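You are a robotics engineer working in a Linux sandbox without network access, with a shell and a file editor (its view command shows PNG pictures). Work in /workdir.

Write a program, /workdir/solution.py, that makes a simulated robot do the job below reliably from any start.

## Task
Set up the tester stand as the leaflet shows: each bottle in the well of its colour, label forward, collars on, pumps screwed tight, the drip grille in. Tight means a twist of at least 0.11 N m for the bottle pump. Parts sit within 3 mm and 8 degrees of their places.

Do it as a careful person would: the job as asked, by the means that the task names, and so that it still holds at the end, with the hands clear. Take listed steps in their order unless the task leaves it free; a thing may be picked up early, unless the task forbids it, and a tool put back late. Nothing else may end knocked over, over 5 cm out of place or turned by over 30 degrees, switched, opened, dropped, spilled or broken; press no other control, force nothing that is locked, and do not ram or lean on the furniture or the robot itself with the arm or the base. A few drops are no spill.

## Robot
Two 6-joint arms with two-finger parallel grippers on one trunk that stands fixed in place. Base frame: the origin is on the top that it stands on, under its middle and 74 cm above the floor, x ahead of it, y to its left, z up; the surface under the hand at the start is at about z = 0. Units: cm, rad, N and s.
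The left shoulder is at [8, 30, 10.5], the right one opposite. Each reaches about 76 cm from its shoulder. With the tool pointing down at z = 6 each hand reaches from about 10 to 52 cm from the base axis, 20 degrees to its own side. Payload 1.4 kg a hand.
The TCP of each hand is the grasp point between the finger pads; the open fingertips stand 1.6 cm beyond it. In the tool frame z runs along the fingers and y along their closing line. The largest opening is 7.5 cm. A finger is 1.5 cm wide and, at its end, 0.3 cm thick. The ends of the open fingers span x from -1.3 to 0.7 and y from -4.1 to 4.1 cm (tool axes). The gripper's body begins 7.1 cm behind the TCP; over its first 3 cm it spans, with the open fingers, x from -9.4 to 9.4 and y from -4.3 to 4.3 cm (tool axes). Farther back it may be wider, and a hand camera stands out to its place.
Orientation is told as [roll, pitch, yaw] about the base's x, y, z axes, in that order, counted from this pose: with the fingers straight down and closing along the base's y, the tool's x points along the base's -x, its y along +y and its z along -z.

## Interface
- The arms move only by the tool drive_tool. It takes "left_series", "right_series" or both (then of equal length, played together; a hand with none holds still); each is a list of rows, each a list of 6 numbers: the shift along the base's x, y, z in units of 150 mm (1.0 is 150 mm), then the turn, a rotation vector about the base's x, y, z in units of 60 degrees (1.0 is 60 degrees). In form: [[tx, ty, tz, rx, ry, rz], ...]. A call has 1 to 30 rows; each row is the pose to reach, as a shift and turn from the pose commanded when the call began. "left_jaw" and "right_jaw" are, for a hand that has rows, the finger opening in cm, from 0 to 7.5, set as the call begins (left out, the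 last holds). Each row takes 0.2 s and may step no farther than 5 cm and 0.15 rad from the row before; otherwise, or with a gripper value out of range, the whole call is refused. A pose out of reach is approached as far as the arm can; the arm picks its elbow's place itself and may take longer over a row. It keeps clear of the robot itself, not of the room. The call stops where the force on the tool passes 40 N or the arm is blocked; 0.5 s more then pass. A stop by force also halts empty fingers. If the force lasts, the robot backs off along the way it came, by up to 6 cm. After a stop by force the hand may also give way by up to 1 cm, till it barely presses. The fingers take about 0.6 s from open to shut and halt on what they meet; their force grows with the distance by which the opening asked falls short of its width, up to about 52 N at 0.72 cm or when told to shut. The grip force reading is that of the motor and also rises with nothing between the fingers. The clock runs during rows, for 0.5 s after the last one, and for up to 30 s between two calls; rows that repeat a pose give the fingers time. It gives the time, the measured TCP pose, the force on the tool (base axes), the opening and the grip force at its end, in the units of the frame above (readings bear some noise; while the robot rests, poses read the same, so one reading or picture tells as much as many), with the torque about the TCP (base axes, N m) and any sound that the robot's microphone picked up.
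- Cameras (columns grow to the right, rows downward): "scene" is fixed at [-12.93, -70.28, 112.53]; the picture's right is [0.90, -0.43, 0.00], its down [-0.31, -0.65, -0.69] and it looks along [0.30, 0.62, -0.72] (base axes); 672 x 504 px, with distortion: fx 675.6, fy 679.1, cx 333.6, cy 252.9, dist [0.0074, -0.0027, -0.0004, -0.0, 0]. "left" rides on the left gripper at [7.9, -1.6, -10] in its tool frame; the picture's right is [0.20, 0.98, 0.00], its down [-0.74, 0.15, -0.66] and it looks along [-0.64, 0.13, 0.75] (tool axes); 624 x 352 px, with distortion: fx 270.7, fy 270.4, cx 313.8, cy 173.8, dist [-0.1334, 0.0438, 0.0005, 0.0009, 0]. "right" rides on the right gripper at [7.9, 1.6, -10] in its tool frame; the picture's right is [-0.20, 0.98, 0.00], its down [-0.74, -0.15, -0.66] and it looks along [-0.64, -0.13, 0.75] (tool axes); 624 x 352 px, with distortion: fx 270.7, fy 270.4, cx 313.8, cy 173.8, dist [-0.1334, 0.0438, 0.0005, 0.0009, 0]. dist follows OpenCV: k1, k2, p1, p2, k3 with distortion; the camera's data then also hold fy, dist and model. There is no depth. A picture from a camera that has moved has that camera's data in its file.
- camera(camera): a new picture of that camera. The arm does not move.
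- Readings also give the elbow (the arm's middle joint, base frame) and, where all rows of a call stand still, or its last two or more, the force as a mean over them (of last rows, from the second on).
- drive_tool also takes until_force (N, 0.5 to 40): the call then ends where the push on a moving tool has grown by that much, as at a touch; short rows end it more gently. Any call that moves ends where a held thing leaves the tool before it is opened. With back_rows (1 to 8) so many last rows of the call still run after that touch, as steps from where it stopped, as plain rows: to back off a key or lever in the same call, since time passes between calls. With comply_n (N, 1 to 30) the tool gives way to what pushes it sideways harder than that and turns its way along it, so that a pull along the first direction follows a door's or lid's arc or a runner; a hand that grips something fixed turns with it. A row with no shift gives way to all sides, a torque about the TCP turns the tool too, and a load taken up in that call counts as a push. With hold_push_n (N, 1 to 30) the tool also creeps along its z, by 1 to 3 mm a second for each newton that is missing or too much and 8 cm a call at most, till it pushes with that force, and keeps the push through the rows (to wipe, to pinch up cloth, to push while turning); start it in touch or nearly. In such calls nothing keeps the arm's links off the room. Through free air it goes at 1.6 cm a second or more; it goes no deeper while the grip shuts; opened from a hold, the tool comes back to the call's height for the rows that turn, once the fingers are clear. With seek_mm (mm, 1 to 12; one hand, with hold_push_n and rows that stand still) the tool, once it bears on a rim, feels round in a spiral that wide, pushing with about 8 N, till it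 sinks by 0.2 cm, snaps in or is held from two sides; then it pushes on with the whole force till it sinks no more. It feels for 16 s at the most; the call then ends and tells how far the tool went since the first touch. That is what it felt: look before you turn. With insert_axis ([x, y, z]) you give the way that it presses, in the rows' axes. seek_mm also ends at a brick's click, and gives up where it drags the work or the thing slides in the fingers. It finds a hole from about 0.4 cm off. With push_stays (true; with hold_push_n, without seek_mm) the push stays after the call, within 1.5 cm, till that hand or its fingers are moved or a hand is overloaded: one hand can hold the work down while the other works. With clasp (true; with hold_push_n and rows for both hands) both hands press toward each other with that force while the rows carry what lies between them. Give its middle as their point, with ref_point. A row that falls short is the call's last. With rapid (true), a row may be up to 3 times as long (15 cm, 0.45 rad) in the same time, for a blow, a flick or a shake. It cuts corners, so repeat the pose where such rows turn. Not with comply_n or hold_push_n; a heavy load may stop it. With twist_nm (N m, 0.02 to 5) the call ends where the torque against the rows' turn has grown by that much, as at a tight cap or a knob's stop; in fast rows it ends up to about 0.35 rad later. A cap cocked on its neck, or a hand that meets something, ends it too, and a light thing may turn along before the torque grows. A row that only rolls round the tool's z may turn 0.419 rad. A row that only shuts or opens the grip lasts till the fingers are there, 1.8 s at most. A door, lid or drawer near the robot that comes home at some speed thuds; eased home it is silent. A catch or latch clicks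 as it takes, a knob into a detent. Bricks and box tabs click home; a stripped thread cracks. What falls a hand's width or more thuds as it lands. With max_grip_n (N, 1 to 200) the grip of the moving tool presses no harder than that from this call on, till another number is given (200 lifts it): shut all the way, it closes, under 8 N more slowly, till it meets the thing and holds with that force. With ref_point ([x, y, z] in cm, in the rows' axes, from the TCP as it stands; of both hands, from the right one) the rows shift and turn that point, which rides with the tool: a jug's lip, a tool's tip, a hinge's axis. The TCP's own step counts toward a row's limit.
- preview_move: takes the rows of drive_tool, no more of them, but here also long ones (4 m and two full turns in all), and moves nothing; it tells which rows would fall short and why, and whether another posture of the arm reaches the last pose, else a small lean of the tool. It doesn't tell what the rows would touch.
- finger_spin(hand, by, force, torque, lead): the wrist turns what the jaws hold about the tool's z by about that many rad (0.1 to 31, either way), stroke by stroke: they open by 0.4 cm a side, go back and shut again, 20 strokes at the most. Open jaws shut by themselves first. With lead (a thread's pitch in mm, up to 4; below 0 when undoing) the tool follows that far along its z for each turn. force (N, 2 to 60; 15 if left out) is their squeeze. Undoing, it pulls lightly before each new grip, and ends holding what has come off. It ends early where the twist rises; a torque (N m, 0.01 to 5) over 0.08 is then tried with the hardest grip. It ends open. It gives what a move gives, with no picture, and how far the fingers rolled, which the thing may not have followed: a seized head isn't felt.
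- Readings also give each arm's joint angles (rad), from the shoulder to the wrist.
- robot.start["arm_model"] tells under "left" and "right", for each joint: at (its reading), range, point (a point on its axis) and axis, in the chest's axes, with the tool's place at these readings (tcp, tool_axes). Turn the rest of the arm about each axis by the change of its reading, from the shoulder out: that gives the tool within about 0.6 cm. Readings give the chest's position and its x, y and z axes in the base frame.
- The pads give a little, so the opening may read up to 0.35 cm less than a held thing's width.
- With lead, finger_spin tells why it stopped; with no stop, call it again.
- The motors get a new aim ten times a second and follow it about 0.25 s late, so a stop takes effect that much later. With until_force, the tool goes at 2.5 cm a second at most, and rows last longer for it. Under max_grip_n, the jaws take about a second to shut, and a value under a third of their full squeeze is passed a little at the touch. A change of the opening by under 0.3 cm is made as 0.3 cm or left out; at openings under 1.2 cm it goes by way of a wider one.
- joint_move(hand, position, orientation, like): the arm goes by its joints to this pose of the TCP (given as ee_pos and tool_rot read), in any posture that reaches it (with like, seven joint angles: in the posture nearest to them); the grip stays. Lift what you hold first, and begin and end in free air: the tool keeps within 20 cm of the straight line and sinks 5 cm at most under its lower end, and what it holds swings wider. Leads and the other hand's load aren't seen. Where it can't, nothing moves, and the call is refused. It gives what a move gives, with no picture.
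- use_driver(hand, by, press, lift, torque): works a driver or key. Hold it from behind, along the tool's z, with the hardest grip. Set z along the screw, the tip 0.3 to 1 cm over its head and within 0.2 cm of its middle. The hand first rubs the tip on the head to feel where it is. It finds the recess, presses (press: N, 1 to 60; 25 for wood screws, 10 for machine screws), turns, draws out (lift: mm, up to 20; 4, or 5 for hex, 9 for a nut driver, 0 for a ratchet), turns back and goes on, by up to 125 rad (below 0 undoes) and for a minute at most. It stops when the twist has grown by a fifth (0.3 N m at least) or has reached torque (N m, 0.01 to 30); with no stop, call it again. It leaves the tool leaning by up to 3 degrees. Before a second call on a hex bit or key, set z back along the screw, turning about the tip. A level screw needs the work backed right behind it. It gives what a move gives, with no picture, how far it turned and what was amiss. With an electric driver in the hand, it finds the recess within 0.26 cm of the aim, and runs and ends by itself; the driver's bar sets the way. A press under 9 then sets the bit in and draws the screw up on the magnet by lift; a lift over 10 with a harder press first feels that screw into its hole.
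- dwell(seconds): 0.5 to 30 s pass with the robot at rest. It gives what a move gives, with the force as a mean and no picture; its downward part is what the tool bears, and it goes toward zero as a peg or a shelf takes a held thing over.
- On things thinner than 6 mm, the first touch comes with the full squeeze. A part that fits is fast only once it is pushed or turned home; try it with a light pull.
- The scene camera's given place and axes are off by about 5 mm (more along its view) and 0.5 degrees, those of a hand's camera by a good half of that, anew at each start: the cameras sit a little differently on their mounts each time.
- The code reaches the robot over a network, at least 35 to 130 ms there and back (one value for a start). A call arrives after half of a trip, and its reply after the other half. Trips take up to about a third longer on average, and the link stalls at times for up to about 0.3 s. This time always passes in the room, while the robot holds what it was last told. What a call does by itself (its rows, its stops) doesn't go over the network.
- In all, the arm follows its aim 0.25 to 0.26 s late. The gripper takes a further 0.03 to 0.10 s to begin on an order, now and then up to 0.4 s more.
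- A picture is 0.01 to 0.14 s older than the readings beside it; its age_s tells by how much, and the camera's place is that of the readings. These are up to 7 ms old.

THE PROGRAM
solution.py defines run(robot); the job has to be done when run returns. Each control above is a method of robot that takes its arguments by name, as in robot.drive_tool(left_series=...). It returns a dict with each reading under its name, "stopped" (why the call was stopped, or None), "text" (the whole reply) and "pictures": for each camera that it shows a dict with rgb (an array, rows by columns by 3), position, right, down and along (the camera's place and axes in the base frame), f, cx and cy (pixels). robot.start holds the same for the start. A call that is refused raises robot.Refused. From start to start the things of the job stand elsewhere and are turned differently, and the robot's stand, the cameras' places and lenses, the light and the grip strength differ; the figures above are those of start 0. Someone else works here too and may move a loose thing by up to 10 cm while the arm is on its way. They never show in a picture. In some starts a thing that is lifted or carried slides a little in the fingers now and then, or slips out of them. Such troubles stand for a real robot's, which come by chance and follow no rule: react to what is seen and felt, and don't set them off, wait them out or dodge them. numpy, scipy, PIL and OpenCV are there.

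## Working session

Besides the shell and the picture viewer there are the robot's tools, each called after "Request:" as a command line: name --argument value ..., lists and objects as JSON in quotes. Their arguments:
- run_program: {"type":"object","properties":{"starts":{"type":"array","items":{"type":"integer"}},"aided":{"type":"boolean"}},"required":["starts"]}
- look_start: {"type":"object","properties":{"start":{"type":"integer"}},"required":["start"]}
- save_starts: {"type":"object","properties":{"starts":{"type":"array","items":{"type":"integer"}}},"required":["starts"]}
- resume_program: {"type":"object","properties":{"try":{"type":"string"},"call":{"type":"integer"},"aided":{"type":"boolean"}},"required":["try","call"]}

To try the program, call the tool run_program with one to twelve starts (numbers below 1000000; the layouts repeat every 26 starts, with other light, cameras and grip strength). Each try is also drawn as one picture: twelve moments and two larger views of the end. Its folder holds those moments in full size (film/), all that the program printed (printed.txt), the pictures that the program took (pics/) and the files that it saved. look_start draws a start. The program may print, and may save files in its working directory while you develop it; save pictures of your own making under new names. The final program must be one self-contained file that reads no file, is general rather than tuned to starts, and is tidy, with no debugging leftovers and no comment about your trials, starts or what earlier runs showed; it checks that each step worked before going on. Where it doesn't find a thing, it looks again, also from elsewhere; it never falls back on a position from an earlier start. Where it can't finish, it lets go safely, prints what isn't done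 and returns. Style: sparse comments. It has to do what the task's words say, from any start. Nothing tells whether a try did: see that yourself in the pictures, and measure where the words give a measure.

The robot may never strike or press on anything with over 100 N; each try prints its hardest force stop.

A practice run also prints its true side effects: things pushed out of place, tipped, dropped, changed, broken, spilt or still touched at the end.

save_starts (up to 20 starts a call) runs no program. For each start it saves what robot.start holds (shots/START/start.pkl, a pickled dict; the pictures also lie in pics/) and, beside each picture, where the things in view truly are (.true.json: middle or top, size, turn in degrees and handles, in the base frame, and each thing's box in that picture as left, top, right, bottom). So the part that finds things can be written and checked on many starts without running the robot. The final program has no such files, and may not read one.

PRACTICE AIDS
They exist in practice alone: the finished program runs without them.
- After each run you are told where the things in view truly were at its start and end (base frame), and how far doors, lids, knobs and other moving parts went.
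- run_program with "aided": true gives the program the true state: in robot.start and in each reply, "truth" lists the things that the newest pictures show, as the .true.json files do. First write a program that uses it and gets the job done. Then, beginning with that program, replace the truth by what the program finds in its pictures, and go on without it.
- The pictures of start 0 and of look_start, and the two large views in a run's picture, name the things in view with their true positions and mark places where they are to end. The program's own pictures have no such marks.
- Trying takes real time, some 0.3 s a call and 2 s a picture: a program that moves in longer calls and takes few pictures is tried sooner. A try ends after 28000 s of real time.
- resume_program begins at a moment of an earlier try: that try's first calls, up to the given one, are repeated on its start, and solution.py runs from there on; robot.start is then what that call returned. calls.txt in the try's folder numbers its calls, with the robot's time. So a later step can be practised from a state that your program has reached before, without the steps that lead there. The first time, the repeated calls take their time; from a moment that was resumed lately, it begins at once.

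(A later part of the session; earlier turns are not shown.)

```bash
cd /workdir; cat dev/p1.py dev/p2.py
```

```text
# ---------------------------------------------------------------- pictures

# hue and its spread in degrees, least saturation, least brightness
PAINTS = {"purple": (44, 17, 0.13, 0.05), "pink": (10, 16, 0.13, 0.4), "orange": (-61, 12, 0.42, 0.3),
          "yellow": (-82, 9, 0.36, 0.35), "green": (-128, 18, 0.26, 0.2), "blue": (150, 18, 0.22, 0.2)}
COLOURS = ("blue", "orange", "green", "pink")


def ramp(x, width):
    return np.clip(0.5 + x / width, 0, 1)


def sample(image, uv, outside=0.0):
    uv = np.asarray(uv, np.float32)
    flat_uv = uv.reshape(-1, 2)
    count = len(flat_uv)
    padded = np.zeros((count // 1024 + 1, 1024, 2), np.float32)
    padded.reshape(-1, 2)[:count] = flat_uv
    out = cv2.remap(image, padded, None, cv2.INTER_LINEAR, borderValue=(outside,) * 3)
    return out.reshape((-1,) + image.shape[2:])[:count].reshape(uv.shape[:-1] + image.shape[2:])


class Picture:
    """A camera picture, balanced so that the table is a grey of brightness 1."""

    def __init__(self, data, place=None, cast=None):
        self.raw = np.asarray(data["rgb"])
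        u, _, v = np.linalg.svd(np.array([data["right"], data["down"], data["along"]], float).T)
        self.given = pose(data["position"], u @ v)
        self.pose = self.given if place is None else place
        self.focal = np.array([data["f"], data.get("fy", data["f"])], float)
        self.centre = np.array([data["cx"], data["cy"]], float) - 0.5
        self.dist = np.array(data.get("dist", np.zeros(5)), float)
        self.hidden = np.zeros(self.raw.shape[:2], np.float32)
        self.cast, self.masks = cast, {}

    def lens(self, local):
        depth = np.maximum(local[..., 2], 0.5)
        x, y = np.clip(local[..., 0] / depth, -3, 3), np.clip(local[..., 1] / depth, -3, 3)
        k1, k2, p1, p2, k3 = self.dist
        r = x * x + y * y
        g = 1 + r * (k1 + r * (k2 + r * k3))
        uv = np.stack([x * g + 2 * p1 * x * y + p2 * (r + 2 * x * x),
                       y * g + p1 * (r + 2 * y * y) + 2 * p2 * x * y], -1) * self.focal + self.centre
        return np.where(local[..., 2:] > 0.5, uv, -1e3)

    def project(self, points):
        return self.lens((np.asarray(points, float) - self.pose[:3, 3]) @ self.pose[:3, :3])

    def rays(self, uv):
        (fx, fy), (cx, cy) = self.focal, self.centre
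        xy = cv2.undistortPoints(np.asarray(uv, float).reshape(-1, 1, 2),
                                 np.array([[fx, 0, cx], [0, fy, cy], [0, 0, 1]]), self.dist)[:, 0]
        return unit(np.c_[xy, np.ones(len(xy))] @ self.pose[:3, :3].T)

    def on_level(self, uv, z):
        rays = self.rays(uv)
        return self.pose[:3, 3] + rays * ((z - self.pose[2, 3]) / np.minimum(rays[:, 2], -1e-3))[:, None]

    def shows(self, uv):
        return sample(self.hidden, uv, 1.0) < 0.01

    def hide(self, points, margin):
        local = carry(inv(self.pose), points)
        if (local[:, 2] > 0.6).sum() >= 3:
            hull = cv2.convexHull(self.lens(local[local[:, 2] > 0.6]).round().astype(np.int32))
            cv2.fillConvexPoly(self.hidden, hull, 1.0)
            cv2.polylines(self.hidden, [hull], True, 1.0, 2 * margin + 1)

    @cached_property
    def white(self):
        soft = cv2.blur(self.raw, (5, 5)).astype(np.float32)
        uv = self.project(grid(np.arange(8, 56, 1.0), np.arange(-50, 50, 1.0), [0]))
        for pixels in (sample(soft, uv[self.shows(uv)]), soft[::4, ::4].reshape(-1, 3)):
            cast = np.array([1.02, 1.0, 0.94]) if self.cast is None else self.cast
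            level = pixels / cast + 1
            grey = pixels[(level.max(1) < 1.17 * level.min(1)) & (pixels[:, 1] > 75)]
            if len(grey) > 100:
                return np.median(grey, 0) if self.cast is None else np.median(grey[:, 1]) * cast
        return 135 * cast

    @cached_property
    def rgb(self):
        return cv2.GaussianBlur((self.raw / self.white).astype(np.float32), (0, 0), 0.6)

    @cached_property
    def light(self):
        return self.rgb.mean(2)

    @cached_property
    def chroma(self):
        log = np.log(cv2.GaussianBlur(self.rgb, (0, 0), 0.5) + 0.046)
        a, b = log[..., 0] - log[..., 1], log[..., 2] - log[..., 1]
        return np.arctan2(b, a) / DEG, np.hypot(a, b)

    def mask(self, paint):
        """How surely each pixel has this paint, from 0 to 1."""
        if paint not in self.masks:
            self.masks[paint] = self.classify(paint).astype(np.float32)
        return self.masks[paint]

    def classify(self, paint):
        hue, saturation = self.chroma
        if paint in PAINTS:
            middle, spread, least, dimmest = PAINTS[paint]
            off = np.abs((hue - middle + 180) % 360 - 180)
            return (ramp(spread - off, 8) * ramp(saturation - least, 0.6 * least)
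                    * ramp(self.rgb.max(2) - dimmest, 0.5 * dimmest))
        if paint == "tag":
            return np.max([self.mask(c) for c in COLOURS], 0) * ramp(self.light - 0.5, 0.2)
        if paint == "black":
            return ramp(0.5 - self.light, 0.3) * ramp(0.22 - saturation, 0.14)
        if paint == "dark":
            return ramp(0.6 - self.light, 0.7)
        if paint == "white":
            size = 9 if self.camera == "scene" else 21
            floor = cv2.morphologyEx(self.light, cv2.MORPH_OPEN, np.ones((size, size)))
            return ramp(self.light - floor - 0.13, 0.2) * ramp(self.light - 0.9, 0.3) * ramp(0.16 - saturation, 0.1)
        raise KeyError(paint)


# ---------------------------------------------------------------- fitting shapes to pictures

class Edges:
    """Points on a shape's edges as one camera sees them, with the paint on their inner side."""

    def __init__(self, picture, view):
        self.picture, self.view = picture, view
        self.eye = inv(view)[:3, 3]
        self.parts = []

    def pixels(self, points):
        return self.picture.lens(np.asarray(points, float) @ self.view[:3, :3].T + self.view[:3, 3])

    def hull(self, cloud):
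        cloud = np.asarray(cloud, float)
        local = carry(self.view, cloud)
        xy = local[:, :2] / np.maximum(local[:, 2:], 0.5)
        return cloud[cv2.convexHull((300 * xy).astype(np.float32), returnPoints=False)[:, 0]]

    def within(self, corners, uv, margin=0.0):
        ends = self.pixels(corners)
        along = unit(np.roll(ends, -1, 0) - ends)
        offset = uv[:, None] - ends
        depth = along[:, 0] * offset[..., 1] - along[:, 1] * offset[..., 0]
        return (depth >= -margin).all(1)

    def outline(self, cloud, paint, spacing=0.4, behind=(), inside=(), hole=False, keep=None, weight=1.0):
        """The outline of a convex piece, where the pieces in behind don't cover it."""
        corners = self.hull(cloud)
        sides = np.roll(corners, -1, 0) - corners
        ends = np.cumsum(norm(sides))
        at = np.arange(0.5 * spacing, ends[-1], spacing)
        k = np.searchsorted(ends, at)
        along = unit(sides[k])
        points = corners[k] + sides[k] - along * (ends[k] - at)[:, None]
        uv = self.pixels(points)
        tangent = unit(self.pixels(points + 0.05 * along) - uv)
        normals = np.c_[tangent[:, 1], -tangent[:, 0]] * (-1 if hole else 1)
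        good = np.ones(len(points), bool) if keep is None else keep(points)
        for other in behind:
            good &= ~self.within(self.hull(other), uv, 1.0)
        for other in inside:
            good &= self.within(self.hull(other), uv)
        self.parts.append((paint, points[good], normals[good], weight))

    def line(self, start, end, inner, paint, spacing=0.4, weight=1.0):
        """A straight edge; inner is any point on its painted side."""
        start, end = np.asarray(start, float), np.asarray(end, float)
        count = max(1, round(norm(end - start) / spacing))
        points = start + (end - start) * ((np.arange(count) + 0.5) / count)[:, None]
        uv = self.pixels(points)
        tangent = unit(self.pixels(points + 0.05 * unit(end - start)) - uv)
        normals = np.c_[tangent[:, 1], -tangent[:, 0]]
        side = np.sign(np.sum(normals * (uv - self.pixels(points + 0.05 * unit(inner - points))), 1))
        self.parts.append((paint, points, normals * side[:, None], weight))

    def search(self, reach, covers=()):
        """Looks across each edge for where it is in the picture: points, normals, pixels, weights."""
        t = np.arange(-reach - 2, reach + 2.01, 0.5)
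        found, self.expected = [], 0.0
        for paint, points, normals, weight in self.parts:
            uv = self.pixels(points)
            good = self.picture.shows(uv + 2 * normals) & self.picture.shows(uv - 2 * normals)
            for cover in covers:
                nearer = norm(cover.mean(0) - self.eye) < norm(points - self.eye)
                good &= ~(nearer & self.within(self.hull(cover), uv, 2.0))
            if not good.any():
                continue
            points, normals, uv = points[good], normals[good], uv[good]
            self.expected += weight * len(points)
            line = uv[:, None] + normals[:, None] * t[:, None]
            rgb, member = sample(self.picture.rgb, line), sample(self.picture.mask(paint), line)
            clear = self.picture.shows(line)
            slope = norm(rgb[:, 2:] - rgb[:, :-2])
            change = np.clip(member[:, :-8] - member[:, 8:], 0, 1) * (clear[:, :-8] & clear[:, 8:])
            peak = (slope[:, 3:-3] >= slope[:, 2:-4]) & (slope[:, 3:-3] >= slope[:, 4:-2])
            score = peak * change * np.sqrt(slope[:, 3:-3]) * np.exp(-0.5 * (t[4:-4] / reach) ** 2)
            k, row = score.argmax(1), np.arange(len(uv))
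            before, top, after = slope[row, k + 2], slope[row, k + 3], slope[row, k + 4]
            fine = 0.25 * (after - before) / np.maximum(2 * top - before - after, 1e-6)
            sure = np.clip(2.5 * change[row, k] - 0.25, 0, 1) * np.clip(top / 0.05, 0, 1) * peak[row, k]
            found.append((points, normals, uv + normals * (t[k + 4] + np.clip(fine, -0.5, 0.5))[:, None],
                          sure * weight))
        return [np.concatenate(column) for column in zip(*found)]


def displaced(t, d):
    """The pose shifted, and turned about its own origin, in the base's axes."""
    return pose(t[:3, 3] + d[:3], rot(d[3:]) @ t[:3, :3])


def displacement(a, b):
    turn = rotvec(b[..., :3, :3] @ np.swapaxes(a[..., :3, :3], -1, -2))
    return np.concatenate([b[..., :3, 3] - a[..., :3, 3], turn], -1)


class Fit:
    """A shape's pose, drawn to its edges in the pictures and held back by a prior."""

    def __init__(self, draw, start, pictures, spread, reaches, prior=None, covers=()):
        spread = np.asarray(spread, float)
        stiffness = np.linalg.inv(np.diag(spread ** 2) if spread.ndim == 1 else spread)
        prior = start if prior is None else prior
        self.pose = start
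        for reach in reaches:
            matches, self.expected = [], 0.0
            for picture in pictures:
                edges = Edges(picture, inv(picture.pose) @ self.pose)
                draw(edges)
                found = edges.search(reach, [carry(inv(self.pose), cloud) for cloud in covers])
                self.expected += edges.expected
                if found:
                    matches.append((picture, *found))
            for _ in range(3):
                self.information, pull, self.support = np.zeros((6, 6)), np.zeros(6), 0.0
                for picture, points, normals, targets, weights in matches:
                    lever = points @ self.pose[:3, :3].T
                    uv = picture.project(lever + self.pose[:3, 3] + 0.01 * np.eye(4)[:, None, 1:])
                    miss = np.sum((uv[0] - targets) * normals, 1)
                    slope = np.sum((uv[1:] - uv[0]) * normals, 2).T / 0.01
                    rows = np.c_[slope, np.cross(lever, slope)]
                    scale = max(0.8, reach / 3)
                    trust = weights / (1 + (miss / scale) ** 2) / scale ** 2
                    self.information += rows.T @ (rows * trust[:, None])
                    pull += rows.T @ (trust * miss)
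                    self.support += np.sum(weights * np.exp(-0.5 * (miss / 0.9) ** 2))
                off = displacement(prior, self.pose)
                self.pose = displaced(self.pose, -np.linalg.solve(self.information + stiffness, pull + stiffness @ off))
        self.quality = self.support / max(self.expected, 1.0)
        self.covariance = np.linalg.inv(self.information + stiffness)
        self.strain = math.sqrt(off @ stiffness @ off)


# ---------------------------------------------------------------- the parts

# The stand's x runs along it to the right and its y to the back.
STAND = np.array([16.4, 6.25, 3.2])
WELL_X = (np.arange(4) - 1.5) * 8.2
TAG_SIZE, TAG_Y = 2.3, (-0.82, 0.07)

FINGER = np.array([(0.46, 0, 1.6), (0.745, 0.19, 1.35), (0.79, 0.656, -1.41), (0.86, 1.92, -4.6),
                   (-0.47, -0.04, 1.25), (-1.56, -0.05, 0.0), (-3.99, 0.06, -3.0)])


def draw_stand(edges, paints=("tag",) * 4):
    def free(points):
        return (points[:, 2] > STAND[2] - 0.01) | ((np.abs(points[:, 1]) > 2) & (points[:, 1] > 0.01 - STAND[1]))

    edges.outline(grid([-STAND[0], STAND[0]], [-STAND[1], STAND[1]], [0, STAND[2]]), "purple", 0.7, keep=free)
    for x, paint in zip(WELL_X, paints):
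        edges.outline(grid([x - TAG_SIZE, x + TAG_SIZE], TAG_Y, [STAND[2] + 0.04]), paint)


def draw_fingers(edges, width):
    for side in (-1, 1):
        corners = (FINGER + (0, width / 2, 0)) * (1, side, 1)
        for i, j in ((0, 1), (1, 2), (2, 3), (4, 5), (5, 6)):
            z = (corners[i, 2] + corners[j, 2]) / 2
            inner = (-0.3, side * (width / 2 + 0.15), z - 0.5) if i < 4 else (0.7, side * (width / 2 + 0.2), z)
            edges.line(corners[i], corners[j], np.array(inner), "dark", 0.15 if i in (0, 1, 4) else 0.3)


def finger_clouds(width):
    tip = [(0.5, 0, 1.65), (0.8, 0.25, 1.45), (-0.4, 0, 1.5), (-0.4, 0.25, 1.45),
           (0.8, 0, -1.4), (0.8, 0.7, -1.4), (-2.7, 0, -1.4), (-2.7, 0.7, -1.4)]
    root = tip[4:] + [(0.9, 0, -7), (0.9, 2.5, -5.6), (0.9, 2.5, -7), (-7.2, 0, -7), (-7.2, 2.5, -7)]
    return [(np.array(piece) + (0, width / 2, 0)) * (1, side, 1) for piece in (tip, root) for side in (-1, 1)]


# ---------------------------------------------------------------- calibration

class Calibration:
    """The cameras' true mounts, the joints' true zeros and the stand's place, from pictures of stand and fingers."""

    PARTS = {"left": 0, "right": 12, "scene": 24, "stand": 30}
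    MOUNT = [0.17, 0.19, 0.45, 0.005, 0.005, 0.005]
    ZEROS = [0.015, 0.015, 0.025, 0.035, 0.035, 0.07]
    SPREAD = np.array((MOUNT + ZEROS) * 2 + [0.5, 0.5, 1.0, 0.009, 0.009, 0.009, 20, 20, 1])
    PLAY = np.array([0.0025, 0.001, 0.0015, 0.002, 0.004, 0.002])
    FLOOR = np.diag(np.array([0.04, 0.04, 0.04, 0.001, 0.001, 0.001]) ** 2)

    def __init__(self, given):
        self.given, self.sightings, self.origin = given, [], np.eye(4)
        self.x, self.covariance = np.zeros(33), np.diag(self.SPREAD ** 2)
        self.anchors = np.zeros(33), np.diag(self.SPREAD ** -2)

    def mount(self, camera, x=None):
        k = self.PARTS[camera]
        return nudged(self.given[camera], (self.x if x is None else x)[k:k + 6])

    def zeros(self, hand, x=None):
        k = self.PARTS[hand] + 6
        return (self.x if x is None else x)[k:k + 6]

    def stand(self, x=None):
        return self.origin @ flat(*(self.x if x is None else x)[30:])

    def camera(self, camera, q, x=None):
        if camera == "scene":
            return self.mount(camera, x) + np.zeros(np.shape(q)[:-1] + (4, 4))
        return forward(camera, q + self.zeros(camera, x)) @ self.mount(camera, x)

    def apparent(self, camera, q, assumed, x=None):
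        """Where the stand seems to be in a picture whose camera is assumed at that pose."""
        return assumed @ inv(self.camera(camera, q, x)) @ self.stand(x)

    def slopes(self, camera, q, assumed):
        here, k = self.apparent(camera, q, assumed), self.PARTS[camera]
        out = np.zeros(here.shape[:-2] + (6, 33))
        for i in [*range(k, k + (6 if camera == "scene" else 12)), 30, 31, 32]:
            out[..., i] = displacement(here, self.apparent(camera, q, assumed, self.x + 1e-4 * np.eye(33)[i])) / 1e-4
        return here, out

    def noise(self, camera, slopes):
        if camera == "scene":
            return 4 * self.FLOOR
        joints = slopes[:, self.PARTS[camera] + 6:][:, :6] * self.PLAY
        return joints @ joints.T + self.FLOOR

    def see_fingers(self, hand, pictures):
        """Finds the camera's mount from pictures of the open, empty fingers."""
        k, given = self.PARTS[hand], self.given[hand]
        places = [picture.pose for picture in pictures]
        masks = [picture.hidden for picture in pictures]
        for picture in pictures:
            picture.pose, picture.hidden = given, np.zeros_like(picture.hidden)
        slopes = np.array([displacement(np.eye(4), given @ inv(nudged(given, 1e-4 * e))) / 1e-4 for e in np.eye(6)]).T
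        spread = slopes @ np.diag(self.SPREAD[k:k + 6] ** 2) @ slopes.T
        fit = Fit(lambda edges: draw_fingers(edges, pictures[0].width), np.eye(4), pictures, spread, (16, 10, 6, 3, 2, 2))
        for picture, place, mask in zip(pictures, places, masks):
            picture.pose, picture.hidden = place, mask
        if fit.quality > 0.35:
            information = slopes.T @ fit.information @ slopes / max(1.0, fit.support / 80)
            self.anchors[0][k:k + 6] = step_between(given, inv(fit.pose) @ given)
            self.anchors[1][k:k + 6, k:k + 6] = information + np.diag(self.SPREAD[k:k + 6] ** -2)
            self.solve()
        return fit.quality > 0.35

    def see_stand(self, picture, draw, covers=()):
        """Fits the stand in a picture, learns from it and sets the picture's pose to match."""
        camera, q = picture.camera, picture.q
        picture.pose = self.camera(camera, q)
        start, slopes = self.slopes(camera, q, picture.pose)
        noise = self.noise(camera, slopes)
        spread = slopes @ self.covariance @ slopes.T + 4 * noise
        root = np.linalg.cholesky(spread)
        marks = grid(WELL_X, [0], [STAND[2]])
        uv = picture.project(carry(start, marks))
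        if not picture.shows(uv).any():
            return False
        doubt = math.sqrt(sum(np.mean(norm(picture.project(carry(displaced(start, d), marks)) - uv)[picture.shows(uv)] ** 2)
                              for d in root.T))
        reaches = [r for r in (26, 16, 10, 6) if r < 3.5 * doubt] + [4, 3, 2, 2]
        best, random = None, np.random.default_rng(0)
        for attempt in range(6 if doubt > 4 else 1):
            guess = displaced(start, root @ random.normal(size=6) * (attempt > 0))
            fit = Fit(draw, guess, [picture], spread, reaches, start, covers)
            best = fit if best is None or fit.support > best.support else best
            if best.quality > 0.7:
                break
        picture.fit = best
        if best.support < (50 if doubt > 6 else 20) or best.quality < (0.5 if doubt > 6 else 0.35) or best.strain > 5:
            return False
        blur = np.linalg.inv(best.information + 1e-3 * np.linalg.inv(spread))
        measured = displaced(start, (spread + blur) @ np.linalg.solve(spread, displacement(start, best.pose)))
        self.sightings.append((camera, q, picture.pose, measured, np.linalg.inv(blur + noise)))
        self.solve()
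        picture.pose = self.stand() @ inv(best.pose) @ picture.pose
        return True

    def solve(self):
        for _ in range(2):
            centre, stiffness = self.anchors
            stiffness, pull = stiffness.copy(), stiffness @ (self.x - centre)
            for camera in ("left", "right", "scene"):
                own = [s[1:] for s in self.sightings if s[0] == camera][-1 if camera == "scene" else -60:]
                if own:
                    q, assumed, measured, weight = map(np.array, zip(*own))
                    here, slopes = self.slopes(camera, q, assumed)
                    miss = displacement(measured, here)
                    if len(own) > 4:
                        weight = weight / (1 + np.einsum("ni,nij,nj->n", miss, weight, miss) / 25)[:, None, None]
                    stiffness += np.einsum("nia,nij,njb->ab", slopes, weight, slopes, optimize=True)
                    pull += np.einsum("nia,nij,nj->a", slopes, weight, miss)
            self.covariance = np.linalg.inv(stiffness)
            self.x = self.x - self.covariance @ pull
```

```bash
cd /workdir; cat dev/lib.py dev/u.py dev/x1.py dev/t2.py dev/s2.py dev/mont.py
```

```text
from u import *
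import glob,time
for _f in sorted(glob.glob('/workdir/dev/p[0-9].py')): exec(compile(open(_f).read(),_f,'exec'))
def rd(o,h): return pose(o[h+'_ee_pos'],Rotation.from_euler('xyz',o[h+'_tool_rot']).as_matrix()@TOOL_DOWN)
def overlay(pic,draw,T,im=None,k=1,box=(0,0),col=(255,0,0)):
    e=Edges(pic,inv(pic.pose)@T); draw(e)
    for _,P,_,_ in e.parts:
        for p in e.pixels(P): cv2.circle(im,(int(round((p[0]-box[0])*k)),int(round((p[1]-box[1])*k))),1 if k>2.5 else 0,col,-1)
    return im
def crop(pic,P,r,k,items=(),gain=1.3,flip=True):
    c=pic.project([P])[0].round().astype(int); box=(c[0]-r,c[1]-r,c[0]+r,c[1]+r); im=zoom(pic.raw,box,k,0,gain)
    for d,T in items: overlay(pic,d,T,im,k,box)
    return im[::-1,::-1].copy() if flip and pic.raw.shape[0]==352 else im
def tile(L,n): return vcat([hcat(L[i:i+n]) for i in range(0,len(L),n)])
def unpack(d):
    p=Picture.__new__(Picture); p.__dict__.update(d); p.masks={}; return p
def shapefit(make,p0,insts,spread,steps=None,iters=4):
    """insts: list of [T, pics]"""
    K=list(p0); x=np.array([p0[k] for k in K],float)
    for it in range(iters):
        H=np.eye(len(K))/.3**2; g=np.zeros(len(K)); Q=[]
        for I in insts:
            draw=make(dict(zip(K,x))); f=Fit(draw,I[0],I[1],spread,(4,3,2,2) if it else (8,5,3,2)); I[0]=f.pose; Q.append(f.quality)
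            Hn=np.zeros((len(K)+6,)*2); gn=np.zeros(len(K)+6)
            for pic in I[1]:
                def pts(xx,T):
                    e=Edges(pic,inv(pic.pose)@T); make(dict(zip(K,xx)))(e); return e
                e=pts(x,I[0]); F=e.search(3)
                if not F: continue
                P,N,U,w=F; uv=e.pixels(P); r=np.sum((uv-U)*N,1); J=[]
                for k in range(len(K)):
                    e2=pts(x+.02*np.eye(len(K))[k],I[0]); P2=np.concatenate([a[1] for a in e2.parts]); N2=np.concatenate([a[2] for a in e2.parts]); u2=e2.pixels(P2)
                    j=(norm(P[:,None]-P2)+(N@N2.T<.9)*9).argmin(1); J.append(np.clip(np.sum((u2[j]-uv)*unit(N+N2[j]),1)/.02,-30,30)*(norm(P-P2[j])<.3))
                for k in range(6): J.append(np.sum((pic.project(carry(displaced(I[0],1e-3*np.eye(6)[k]),P))-uv)*N,1)/1e-3)
                J=np.array(J).T; W=w/(1+(r/.8)**2); Hn+=J.T@(J*W[:,None]); gn+=J.T@(W*r)
            n=len(K); Hn[n:,n:]+=np.diag(np.array(spread,float)**-2); A=Hn[:n,n:]@np.linalg.inv(Hn[n:,n:]); H+=Hn[:n,:n]-A@Hn[n:,:n]; g+=gn[:n]-A@gn[n:]
        x=x-np.linalg.solve(H,g)
    print({k:round(float(v),3) for k,v in zip(K,x)},'sd',np.sqrt(np.diag(np.linalg.inv(H))),'q',np.round(Q,2))
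    return dict(zip(K,x))
def near_pics(P,c,n,h):
    L=[p for p in P if p.camera==h and p.shows(p.project(c+grid([-2,2],[-2,2],[0]))).all()]
    return sorted(L,key=lambda p:norm(p.pose[:3,3]-c))[:n]
import json, numpy as np, cv2, pickle
from scipy.spatial.transform import Rotation as Ro
np.set_printoptions(precision=3,suppress=True,linewidth=170)
def loadpic(base):
    d=json.load(open(base+'.json')); d['rgb']=cv2.imread(base+'.png')[:,:,::-1].copy(); return d
def camT(d):
    R=np.array([d['right'],d['down'],d['along']],float).T; U,_,V=np.linalg.svd(R)
    T=np.eye(4);T[:3,:3]=U@V;T[:3,3]=d['position'];return T
def proj(d,P,T=None):
    T=camT(d) if T is None else T
    c=(np.asarray(P,float)-T[:3,3])@T[:3,:3]; x=c[...,0]/c[...,2];y=c[...,1]/c[...,2]
    k1,k2,p1,p2,k3=d['dist']; r=x*x+y*y; g=1+k1*r+k2*r*r
    return np.stack([d['f']*(x*g+2*p1*x*y+p2*(r+2*x*x))+d['cx'],d['fy']*(y*g+p1*(r+2*y*y)+2*p2*x*y)+d['cy']],-1)
def ray(d,uv,T=None):
    T=camT(d) if T is None else T
    K=np.array([[d['f'],0,d['cx']],[0,d['fy'],d['cy']],[0,0,1]])
    n=cv2.undistortPointsIter(np.array(uv,float).reshape(-1,1,2),K,np.array(d['dist'],float),None,None,(3,50,1e-9)).reshape(-1,2)
    v=np.c_[n,np.ones(len(n))]@T[:3,:3].T; return v/np.linalg.norm(v,axis=1)[:,None]
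def onz(d,uv,z,T=None):
    T=camT(d) if T is None else T
    v=ray(d,uv,T); return T[:3,3]+v*((z-T[2,3])/v[:,2])[:,None]
def zoom(rgb,box,k,grid=10,gain=1.0):
    x0,y0,x1,y1=box
    M=np.array([[k,0,-k*x0],[0,k,-k*y0]],float)
    im=cv2.warpAffine(rgb,M,(int((x1-x0)*k),int((y1-y0)*k)),flags=cv2.INTER_CUBIC)
    im=(255*(im/255.)**(1/gain)).astype(np.uint8)
    if grid:
        for x in range(-(-x0//grid)*grid,x1,grid):
            cv2.line(im,(int((x-x0)*k),0),(int((x-x0)*k),6),(255,0,0)); cv2.putText(im,str(x),(int((x-x0)*k)-10,16),0,.35,(255,0,0))
        for y in range(-(-y0//grid)*grid,y1,grid):
            cv2.line(im,(0,int((y-y0)*k)),(6,int((y-y0)*k)),(255,0,0)); cv2.putText(im,str(y),(8,int((y-y0)*k)+4),0,.35,(255,0,0))
    return im
def save(im,f='/tmp/a.png'): cv2.imwrite(f,np.ascontiguousarray(im[:,:,::-1]))
def vcat(L):
    w=max(i.shape[1] for i in L); return np.vstack([np.pad(i,((0,0),(0,w-i.shape[1]),(0,0))) for i in L])
def hcat(L):
    h=max(i.shape[0] for i in L); return np.hstack([np.pad(i,((0,h-i.shape[0]),(0,0),(0,0))) for i in L])

import pickle, time
class X:
    def __init__(s,robot):
        s.r=robot; s.last=robot.start; s.log=[]; s.cmd={}
    def q(s,h): return joints_read(h,s.last[h+'_joint angles'])
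    def read(s,h): return pose(s.last[h+'_ee_pos'],Rotation.from_euler('xyz',s.last[h+'_tool_rot']).as_matrix()@TOOL_DOWN)
    def note(s,h,kind):
        s.log.append(dict(kind=kind,hand=h,cmd=s.cmd[h].copy(),o={k:v for k,v in s.last.items() if k not in('pictures','text')}))
    def jm(s,h,T):
        t=time.time()
        s.last=s.r.joint_move(hand=h,position=list(T[:3,3]),orientation=list(Rotation.from_matrix(T[:3,:3]@TOOL_DOWN).as_euler('xyz')))
        s.cmd[h]=inverse(h,T)[0]; s.note(h,'jm'); print('jm',(s.q(h)-s.cmd[h]).round(3),s.last['time'],round(time.time()-t,1))
    def go(s,h,q,hold=1,step=.1,**kw):
        q0=s.cmd[h]; T0=forward(h,q0)
        n=int(max(1,np.ceil(max(abs(q-q0).max()/step,norm(forward(h,q)[:3,3]-T0[:3,3])/3.5,norm(rotvec(forward(h,q)@inv(T0)))/.12))))
        if n>26:
            s.go(h,(q0+q)/2,0); return s.go(h,q,hold)
        Ts=forward(h,q0+(q-q0)*np.r_[np.arange(1,n+1)/n,[1]*hold][:,None])
        rows=np.c_[(Ts[:,:3,3]-T0[:3,3])/15,rotvec(Ts[:,:3,:3]@T0[:3,:3].T)/(PI/3)]
        s.last=s.r.drive_tool(**{h+'_series':rows.tolist()},**kw); s.cmd[h]=q.copy(); s.note(h,'go')
        if s.last['stopped']: print('STOP',s.last['stopped'])
    def look(s,c,h):
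        t=time.time(); o=s.r.camera(camera=c); s.log.append(dict(kind='pic',cam=c,hand=h,cmd=s.cmd[h].copy(),o=s.log[-1]['o'],pic=o['pictures'][c],truth=o.get('truth'))); s.tp=time.time()-t
    def dump(s): pickle.dump(s.log,open('log.pkl','wb'))
from u import *
exec(open('p0.py').read()); exec(open('p1.py').read())
from scipy.optimize import least_squares
import sys
SP=dict(L=16.6,D=6.26,H=3.15,tw=2.34,tf=-.82,tb=.1,pitch=8.3)
def stand_edges(e,p):
    box=grid([-p['L'],p['L']],[-p['D'],p['D']],[0,p['H']])
    e.outline(box,'purple',.6,keep=lambda P:(P[:,2]>p['H']-.01)|((abs(P[:,1])>2)&(P[:,1]>-p['D']+.01)))
    for i in range(4):
        x=(i-1.5)*p['pitch']; e.outline(grid([x-p['tw'],x+p['tw']],[p['tf'],p['tb']],[p['H']]),'tag',.4)
def find_stand(pic):
    xs=np.arange(-5,75,.5); ys=np.arange(-65,65,.5)
    uv=pic.project(grid(xs,ys,[3.2])).reshape(len(xs),len(ys),2)
    pu=sample(pic.mask('purple'),uv); tg=sample(pic.mask('tag'),uv)
    best=(-1,)
    k=grid(np.arange(-19,19.1,.5),np.arange(-19,19.1,.5))
    for yaw in np.arange(-180,180,3)*DEG:
        l=k@rot(EZ*yaw)[:2,:2]; ins=(abs(l[:,0])<16.6)&(abs(l[:,1])<6.3); out=(abs(l[:,0])<18)&(abs(l[:,1])<7.8)&~ins
        tag=(abs((l[:,0]+16.6)%8.3-4.15)<2.3)&ins&(abs(l[:,1]+.4)<.5)
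        if not -170*DEG<yaw<-10*DEG: continue
        s=cv2.filter2D(pu,-1,(ins*1.-out*.5).reshape(77,77),borderType=0)+cv2.filter2D(tg,-1,(tag*4.).reshape(77,77),borderType=0)
        i,j=np.unravel_index(s.argmax(),s.shape)
        if s[i,j]>best[0]: best=(s[i,j],flat(xs[i],ys[j],yaw))
    return best[1]
def fit1(pic,T,p,sig,reaches=(8,5,3,2,2),shape=False):
    T0=T
    for r in reaches:
        e=Edges(pic,inv(pic.pose)@T); stand_edges(e,p); P,N,U,w=e.search(r)
        f=lambda x: np.r_[w*np.sum((pic.project(carry(nudged(T,x),P))-U)*N,1),step_between(T0,nudged(T,x))/sig*.5]
        o=least_squares(f,np.zeros(6),loss='cauchy',f_scale=r/4); T=nudged(T,o.x)
    return T,(P,N,U,w,o.fun[:-6])
if __name__=='__main__':
  out=[];Ts={}
  for s in range(26):
    pic=Picture(loadpic(f'../shots/{s}/pics/000_scene')); T=find_stand(pic)
    T,(P,N,U,w,r)=fit1(pic,T,SP,np.array([2,2,3,.01,.01,.2]))
    Ts[s]=T
    dist=norm(T[:3,3]-pic.pose[:3,3]); 
    print(s,T[:3,3].round(1),round(yaw_of(T)/DEG),'n',int(w.sum()),'rms %.2f'%np.sqrt(np.mean(r[w>.5]**2)),'scale %.3f'%(pic.pose[2,3]/(pic.pose[2,3]-T[2,3])),end=' | ' if s%2==0 else '\n')
  pickle.dump(Ts,open('stands.pkl','wb'))
from lib import *
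O=pickle.load(open('cal2.pkl','rb')); PU=[];B=[]
def mkp(p):
    cap=np.r_[circle(p['rc'],0),circle(p['rc'],p['hc'])]
    head=np.r_[circle(p['rh'],p['h0']),circle(p['rh'],p['h1']),circle(p['rt'],p['h2'])]
    spout=grid([1.2,p['sl']],[-p['sw'],p['sw']],[p['s0'],p['s1']])
    tube=np.r_[circle(p['tr'],-2,12),circle(p['tr'],p['tl']+.4,12),circle(.15,p['tl'],12)]
    hous=np.r_[circle(p['br'],0,12),circle(p['br'],p['bl'],12),circle(p['tr'],p['bl']-.6,12)]
    def draw(e):
        e.outline(cap,'black',.25,behind=[head,hous,spout]); e.outline(head,'black',.25,behind=[cap,spout]); e.outline(spout,'black',.2,behind=[head,cap])
        e.outline(tube,'white',.3,behind=[cap,head,hous]); e.outline(hous,'white',.2,behind=[cap,head,tube])
    return draw
def rbox(a,b,r,z):
    t=np.linspace(0,PI/2,5); return np.concatenate([np.c_[sx*(a-r+r*np.cos(t)),sy*(b-r+r*np.sin(t)),z+0*t] for sx in(-1,1) for sy in(-1,1)])
def mkb(p,col):
    body=np.r_[rbox(p['a'],p['b'],p['r'],0),rbox(p['a'],p['b'],p['r'],p['z1']),rbox(p['a']-p['c'],p['b']-p['c'],p['r'],p['z2'])]
    neck=np.r_[circle(p['rn'],p['z2']),circle(p['rn'],p['z3'])]
    thr=np.r_[circle(p['rt'],p['z3']),circle(p['rt'],p['z4']-.15),circle(p['rt']-.12,p['z4'])]
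    def draw(e):
        e.outline(body,col,.4,behind=[neck,thr]); e.outline(thr,col,.2,behind=[body,neck]); e.outline(neck,col,.2,behind=[body,thr])
    return draw
pp=dict(rc=1.55,hc=1.9,rh=1.3,h0=2.3,h1=3.7,rt=1.0,h2=4.2,sl=3.05,sw=.3,s0=3.2,s1=3.8,tr=.25,tl=-7.2,br=.45,bl=-1.2)
pb=dict(a=2.3,b=1.8,r=.5,z1=8.3,c=.35,z2=8.8,rn=1.0,z3=10.1,rt=1.15,z4=11.4)
if __name__=='__main__':
  for s,(h,S,z,P) in O.items():
    P=[unpack(p) for p in P]
    for t in P[0].truth:
        c=np.array(t['centre']); L=near_pics(P,c,10,h)
        if len(L)<3 or norm(L[0].pose[:3,3]-c)>34: continue
        if 'pump' in t['name'] and t['tilt']==93:
            best=None
            for az in np.arange(0,360,15)*DEG:
                for sp in(-1,1):
                    zz=np.array([np.cos(az),np.sin(az),-.05]); T=pose(c+1.5*zz,axes_from(zz,sp*np.cross(zz,EZ)-.3*EZ)); T[:3,3]-=.7*T[:3,0]*[1,1,0]
                    f=Fit(mkp(pp),T,L[:2],[1,1,.2,.1,.1,.3],(12,6,3))
                    if best is None or f.support>best.support: best=f
            if best.quality>.4: PU.append([best.pose,L])
        if 'tester bottle' in t['name']: B.append([flat(c[0],c[1],t['yaw']*DEG),L,t['name'].split()[0]])
  pp=shapefit(mkp,pp,PU,[1,1,.3,.3,.3,.3]); print(np.array([[I[0][2,3],I[0][2,2],I[0][2,0]] for I in PU]).T)
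  ims=[crop(I[1][k],I[0][:3,3]-1.5*I[0][:3,2],64,3.5,[(mkp(pp),I[0])],1.7) for I in PU[:4] for k in(0,)]
  print([(b[2],len(b[1])) for b in B]); save(tile(ims,4))
import sys,glob
from PIL import Image, ImageDraw
def mont(fs,out,cols=3,scale=1.0,flip=True):
    ims=[]
    for f in fs:
        im=Image.open(f).convert('RGB')
        if flip and im.size==(624,352): im=im.rotate(180)
        if scale!=1: im=im.resize((int(im.width*scale),int(im.height*scale)),Image.LANCZOS)
        ImageDraw.Draw(im).text((3,3),f.split('/')[-1][:-4],fill='red'); ims.append(im)
    w=max(i.width for i in ims);h=max(i.height for i in ims)
    W=Image.new('RGB',(w*min(cols,len(ims)),h*((len(ims)+cols-1)//cols)))
    for k,i in enumerate(ims): W.paste(i,((k%cols)*w,(k//cols)*h))
    W.save(out)
if __name__=='__main__':
    mont(sys.argv[3:],'/tmp/m.png',int(sys.argv[1]),float(sys.argv[2]))
```

View /workdir/start0/pics/000_scene.png

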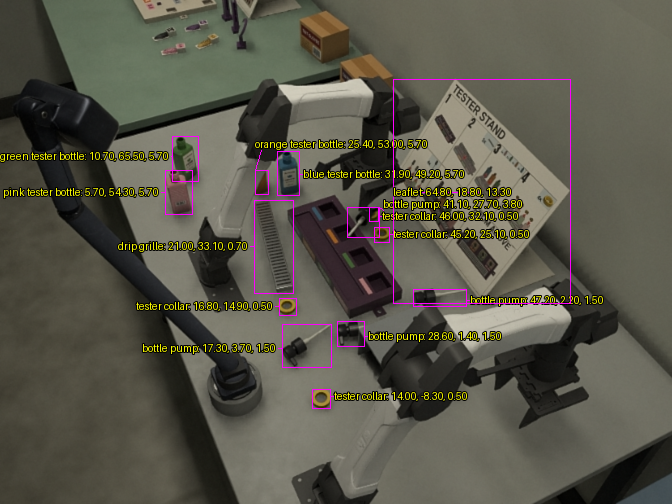

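```bash
cd /workdir; cat shots/4/pics/000_scene.true.json | head -c 3500; echo; cat solution.py | tail -60; cat dev/c1.py dev/s1.py; ls runs/004_start4/pics | head -80 | tr '\n' ' '
```

```text
{"time_s": 0.0, "things": [{"name": "blue tester bottle", "centre": [41.4, 3.0, 5.7], "size": [4.6, 3.6, 11.4], "yaw": -67.0, "tilt": 0, "foot_top_z": [0.0, 11.4], "box": [192, 234, 224, 271]}, {"name": "tester collar", "centre": [43.7, -6.6, 0.5], "size": [3.6, 3.4, 1.0], "yaw": -39.0, "tilt": 0, "foot_top_z": [0.0, 1.0], "box": [240, 230, 256, 246]}, {"name": "orange tester bottle", "centre": [32.9, 16.9, 5.7], "size": [4.6, 3.6, 11.4], "yaw": -69.0, "tilt": 0, "foot_top_z": [0.0, 11.4], "box": [138, 290, 174, 325]}, {"name": "tester collar", "centre": [24.5, -9.8, 0.5], "size": [3.6, 3.4, 1.0], "yaw": 146.0, "tilt": 0, "foot_top_z": [0.0, 1.0], "box": [279, 296, 296, 313]}, {"name": "green tester bottle", "centre": [42.1, 14.8, 5.7], "size": [4.6, 3.6, 11.4], "yaw": 31.0, "tilt": 0, "foot_top_z": [0.0, 11.4], "box": [138, 250, 173, 285]}, {"name": "tester collar", "centre": [16.1, -17.1, 0.5], "size": [3.6, 3.4, 1.0], "yaw": 4.0, "tilt": 0, "foot_top_z": [0.0, 1.0], "box": [324, 318, 340, 335]}, {"name": "pink tester bottle", "centre": [46.1, -14.1, 5.7], "size": [4.6, 3.6, 11.4], "yaw": 100.0, "tilt": 0, "foot_top_z": [0.0, 11.4], "box": [259, 192, 286, 228]}, {"name": "tester collar", "centre": [42.9, -66.2, 0.5], "size": [3.6, 3.4, 1.0], "yaw": 141.0, "tilt": 0, "foot_top_z": [0.0, 1.0], "box": [466, 155, 479, 163]}, {"name": "drip grille", "centre": [15.1, 5.0, 0.7], "size": [28.0, 3.6, 1.4], "yaw": -105.0, "tilt": 0, "foot_top_z": [0.0, 1.4], "box": [169, 351, 304, 385]}, {"name": "bottle pump", "centre": [18.9, -56.5, 1.5], "size": [3.1, 4.6, 11.4], "yaw": -106.0, "tilt":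 93, "foot_top_z": [-0.9, 3.8], "box": [473, 232, 504, 279]}, {"name": "bottle pump", "centre": [20.4, -63.9, 1.5], "size": [3.1, 4.6, 11.4], "yaw": 147.0, "tilt": 93, "foot_top_z": [-0.9, 3.8], "box": [485, 228, 536, 247]}, {"name": "bottle pump", "centre": [18.5, -38.4, 1.5], "size": [3.1, 4.6, 11.4], "yaw": -46.0, "tilt": 93, "foot_top_z": [-0.9, 3.8], "box": [416, 279, 441, 297]}, {"name": "bottle pump", "centre": [20.5, -48.8, 1.5], "size": [3.1, 4.6, 11.4], "yaw": -103.0, "tilt": 93, "foot_top_z": [-0.9, 3.8], "box": [440, 237, 472, 285]}, {"name": "leaflet", "centre": [64.2, -35.6, 13.3], "size": [42.0, 19.3, 26.5], "yaw": -90.0, "tilt": 0, "foot_top_z": [0.0, 26.5], "box": [228, 16, 419, 190]}, {"name": "sealed cotton pads carton", "centre": [68.0, 27.0, 4.5], "size": [13.0, 10.0, 9.0], "yaw": -89.0, "tilt": 0, "foot_top_z": [0.0, 9.0], "box": [39, 157, 118, 227]}, {"name": "sealed tint gloves carton", "centre": [68.0, 55.0, 4.5], "size": [13.0, 10.0, 9.0], "yaw": -82.0, "tilt": 0, "foot_top_z": [0.0, 9.0]}]}
        t=time.time()
        s.last=s.r.joint_move(hand=h,position=list(T[:3,3]),orientation=list(Rotation.from_matrix(T[:3,:3]@TOOL_DOWN).as_euler('xyz')))
        s.cmd[h]=inverse(h,T)[0]; s.note(h,'jm'); print('jm',(s.q(h)-s.cmd[h]).round(3),s.last['time'],round(time.time()-t,1))
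    def go(s,h,q,hold=1,step=.1,**kw):
        q0=s.cmd[h]; T0=forward(h,q0)
        n=int(max(1,np.ceil(max(abs(q-q0).max()/step,norm(forward(h,q)[:3,3]-T0[:3,3])/3.5,norm(rotvec(forward(h,q)@inv(T0)))/.12))))
        if n>26:
            s.go(h,(q0+q)/2,0); return s.go(h,q,hold)
        Ts=forward(h,q0+(q-q0)*np.r_[np.arange(1,n+1)/n,[1]*hold][:,None])
        rows=np.c_[(Ts[:,:3,3]-T0[:3,3])/15,rotvec(Ts[:,:3,:3]@T0[:3,:3].T)/(PI/3)]
        s.last=s.r.drive_tool(**{h+'_series':rows.tolist()},**kw); s.cmd[h]=q.copy(); s.note(h,'go')
        if s.last['stopped']: print('STOP',s.last['stopped'])
    def look(s,c,h):
        t=time.time(); o=s.r.camera(camera=c); s.log.append(dict(kind='pic',cam=c,hand=h,cmd=s.cmd[h].copy(),o=s.log[-1]['o'],pic=o['pictures'][c],truth=o.get('truth'))); s.tp=time.time()-t
    def dump(s): pickle.dump(s.log,open('log.pkl','wb'))
SP=dict(L=16.6,D=6.26,H=3.15,tw=2.34,tf=-.82,tb=.1,pitch=8.3)
def stand_edges(e,p):
    box=grid([-p['L'],p['L']],[-p['D'],p['D']],[0,p['H']])
    e.outline(box,'purple',.6,keep=lambda P:(P[:,2]>p['H']-.01)|((abs(P[:,1])>2)&(P[:,1]>-p['D']+.01)))
    for i in range(4):
        x=(i-1.5)*p['pitch']; e.outline(grid([x-p['tw'],x+p['tw']],[p['tf'],p['tb']],[p['H']]),'tag',.4)
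def find_stand(pic):
    xs=np.arange(-5,75,.5); ys=np.arange(-65,65,.5)
    uv=pic.project(grid(xs,ys,[3.2])).reshape(len(xs),len(ys),2)
    pu=sample(pic.mask('purple'),uv); tg=sample(pic.mask('tag'),uv)
    best=(-1,)
    k=grid(np.arange(-19,19.1,.5),np.arange(-19,19.1,.5))
    for yaw in np.arange(-180,180,3)*DEG:
        l=k@rot(EZ*yaw)[:2,:2]; ins=(abs(l[:,0])<16.6)&(abs(l[:,1])<6.3); out=(abs(l[:,0])<18)&(abs(l[:,1])<7.8)&~ins
        tag=(abs((l[:,0]+16.6)%8.3-4.15)<2.3)&ins&(abs(l[:,1]+.4)<.5)
        if not -170*DEG<yaw<-10*DEG: continue
        s=cv2.filter2D(pu,-1,(ins*1.-out*.5).reshape(77,77),borderType=0)+cv2.filter2D(tg,-1,(tag*4.).reshape(77,77),borderType=0)
        i,j=np.unravel_index(s.argmax(),s.shape)
        if s[i,j]>best[0]: best=(s[i,j],flat(xs[i],ys[j],yaw))
    return best[1]
def run(robot):
    x=X(robot); rng=np.random.default_rng(1); t0=time.time()
    S=find_stand(Picture(robot.start['pictures']['scene'])); h='left' if S[1,3]>0 else 'right'
    x.jm(h,pose((34,BASES[h][1],17),rot(-EY*.15)@TOOL_DOWN))
    p=robot.start['pictures'][h]; M=inv(x.read(h))
    M=inv(pose(robot.start[h+'_ee_pos'],Rotation.from_euler('xyz',robot.start[h+'_tool_rot']).as_matrix()@TOOL_DOWN))@Picture(p).pose
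    pic=Picture(p); x.look('scene',h)
    tags=carry(S,grid([-12.4,-4.1,4.1,12.4],[-.4],[3.2]))
    n=0
    while n<36:
        T=pose(point(S,(rng.uniform(-16,16),rng.uniform(-14,4),rng.uniform(13.5,20))),rot(np.r_[rng.uniform(-.6,.6),rng.uniform(-.6,.2),0])@rot(EZ*rng.uniform(-1.7,1.7))@TOOL_DOWN)
        q,m=inverse(h,T)
        if m<.06: continue
        path=forward(h,x.cmd[h]+(q-x.cmd[h])*np.linspace(0,1,10)[:,None])
        if path[:,2,3].min()<13.4 or (path@M)[:,2,3].min()<16 or path[:,0,3].max()>42: continue
        pic.pose=T@M; uv=pic.project(tags)
        if ((uv[:,0]>15)&(uv[:,0]<610)&(uv[:,1]>15)&(uv[:,1]<170)).sum()<3: continue
        x.go(h,q); x.look(h,h); n+=1
        if n%12==0:
            x.look('scene',h)
            for d in (.004,.004,.004,.004,-.004,-.004,-.004,-.004,-.004,-.004,-.004,-.004,-.004,-.004,.01,.01,.01,.01):
                x.go(h,x.cmd[h]+d*np.array([1,1,-1,-1,1,1]))
                if len(x.log)%3==0: x.look(h,h)
    print(time.time()-t0,x.tp,x.last['time'])
    x.dump()
from lib import *
from t2 import find_stand
OUT={}
for f in sorted(glob.glob('../runs/005_*/log.pkl')):
    t0=time.time(); s=int(f.split('start')[1].split('/')[0]); d=pickle.load(open(f'../shots/{s}/start.pkl','rb'))
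    L=[l for l in pickle.load(open(f,'rb')) if l['kind']=='pic']; h=L[0]['hand']
    given={c:inv(rd(d,c))@Picture(d['pictures'][c]).given for c in HANDS}; given['scene']=Picture(d['pictures']['scene']).given
    cal=Calibration(given); P=[]
    for l in L:
        p=Picture(l['pic']); p.camera=l['cam']; p.q=inverse(h,rd(l['o'],h))[0]; p.width=l['o'][h+'_gripper_width']; p.truth=l['truth']; P.append(p)
    cal.origin=find_stand(P[0]); print(cal.see_fingers(h,[p for p in P if p.camera==h][:4]),cal.x[cal.PARTS[h]:][:6])
    for i,p in enumerate(P):
        if p.camera==h:
            p.pose=cal.mount(h)
            for c in finger_clouds(p.width): p.hide(c,3)
            p.hidden[296:]=1
        pred=cal.camera(p.camera,p.q); ok=cal.see_stand(p,lambda e:draw_stand(e,COLOURS))
        if i<5 or not ok or i%15==0: print(i,p.camera,ok,'%.2f %.1f'%(p.fit.quality,p.fit.strain),step_between(pred@inv(cal.mount(h)),p.pose@inv(cal.mount(h))))
    for p in P:
        p.pose=cal.stand()@inv(p.fit.pose)@p.fit_cam if False else p.pose
        cal.solve,keep=(lambda:None),cal.solve; n=len(cal.sightings); cal.see_stand(p,lambda e:draw_stand(e,COLOURS)); del cal.sightings[n:]; del cal.solve
        del p.fit; p.masks={}
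        for k in('rgb','light','chroma'): p.__dict__.pop(k,None)
    print(s,cal.stand()[:2,3],yaw_of(cal.stand())/DEG,cal.zeros(h),cal.x[cal.PARTS[h]:][:6],cal.x[24:30],'%.1fs'%(time.time()-t0))
    OUT[s]=(h,cal.stand(),cal.zeros(h),[dict(p.__dict__) for p in P])
pickle.dump(OUT,open('cal2.pkl','wb'))
from lib import *
O=pickle.load(open('cal2.pkl','rb')); C=[];PU=[];ims=[]
for s,(h,S,z,P) in O.items():
    P=[unpack(p) for p in P]
    for t in P[0].truth:
        c=np.array(t['centre']); L=near_pics(P,c,6,h)
        if len(L)<3 or norm(L[0].pose[:3,3]-c)>29: continue
        if 'collar' in t['name']: C.append([flat(*c[:2]),L,c])
        if 'pump' in t['name']: PU.append([t,L]); print(s,t['centre'],t['yaw'],t['tilt'],norm(L[0].pose[:3,3]-c)); ims.append(crop(L[0],c,70,3,gain=1.7))
def mk(p):
    def draw(e):
        e.outline(np.r_[circle(p['ro'],0,32),circle(p['ro'],1.0,32)],'yellow',.25)
        a,b=circle(p['ri'],0,32),circle(p['ri'],1.0,32)
        e.outline(a,'yellow',.25,inside=[b],hole=True); e.outline(b,'yellow',.25,inside=[a],hole=True)
    return draw
p=shapefit(mk,dict(ro=1.75,ri=1.15),C,[1,1,.3,.01,.01,.01])
print(np.array([I[0][:3,3]-I[2]+[0,0,.5] for I in C]).T)
save(vcat([hcat([crop(I[1][0],I[2],34,4,[(mk(p),I[0])]) for I in C[:6]]),tile(ims[:8],4)]))
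000_left.json 000_left.png 000_right.json 000_right.png 000_scene.json 000_scene.png 002_left.json 002_left.png 004_left.json 004_left.png 007_left.json 007_left.png 009_right.json 009_right.png 010_scene.json 010_scene.png 012_right.json 012_right.png 014_right.json 014_right.png 017_right.json 017_right.png 019_right.json 019_right.png 021_right.json 021_right.png 024_right.json 024_right.png 025_scene.json 025_scene.png 027_right.json 027_right.png 029_right.json 029_right.png 
```

```bash
cd /workdir/dev; python mont.py 2 1.25 ../runs/004_start4/pics/{004_left,007_left,012_right,014_right,017_right,021_right}.png
```

```text
(no output)
```

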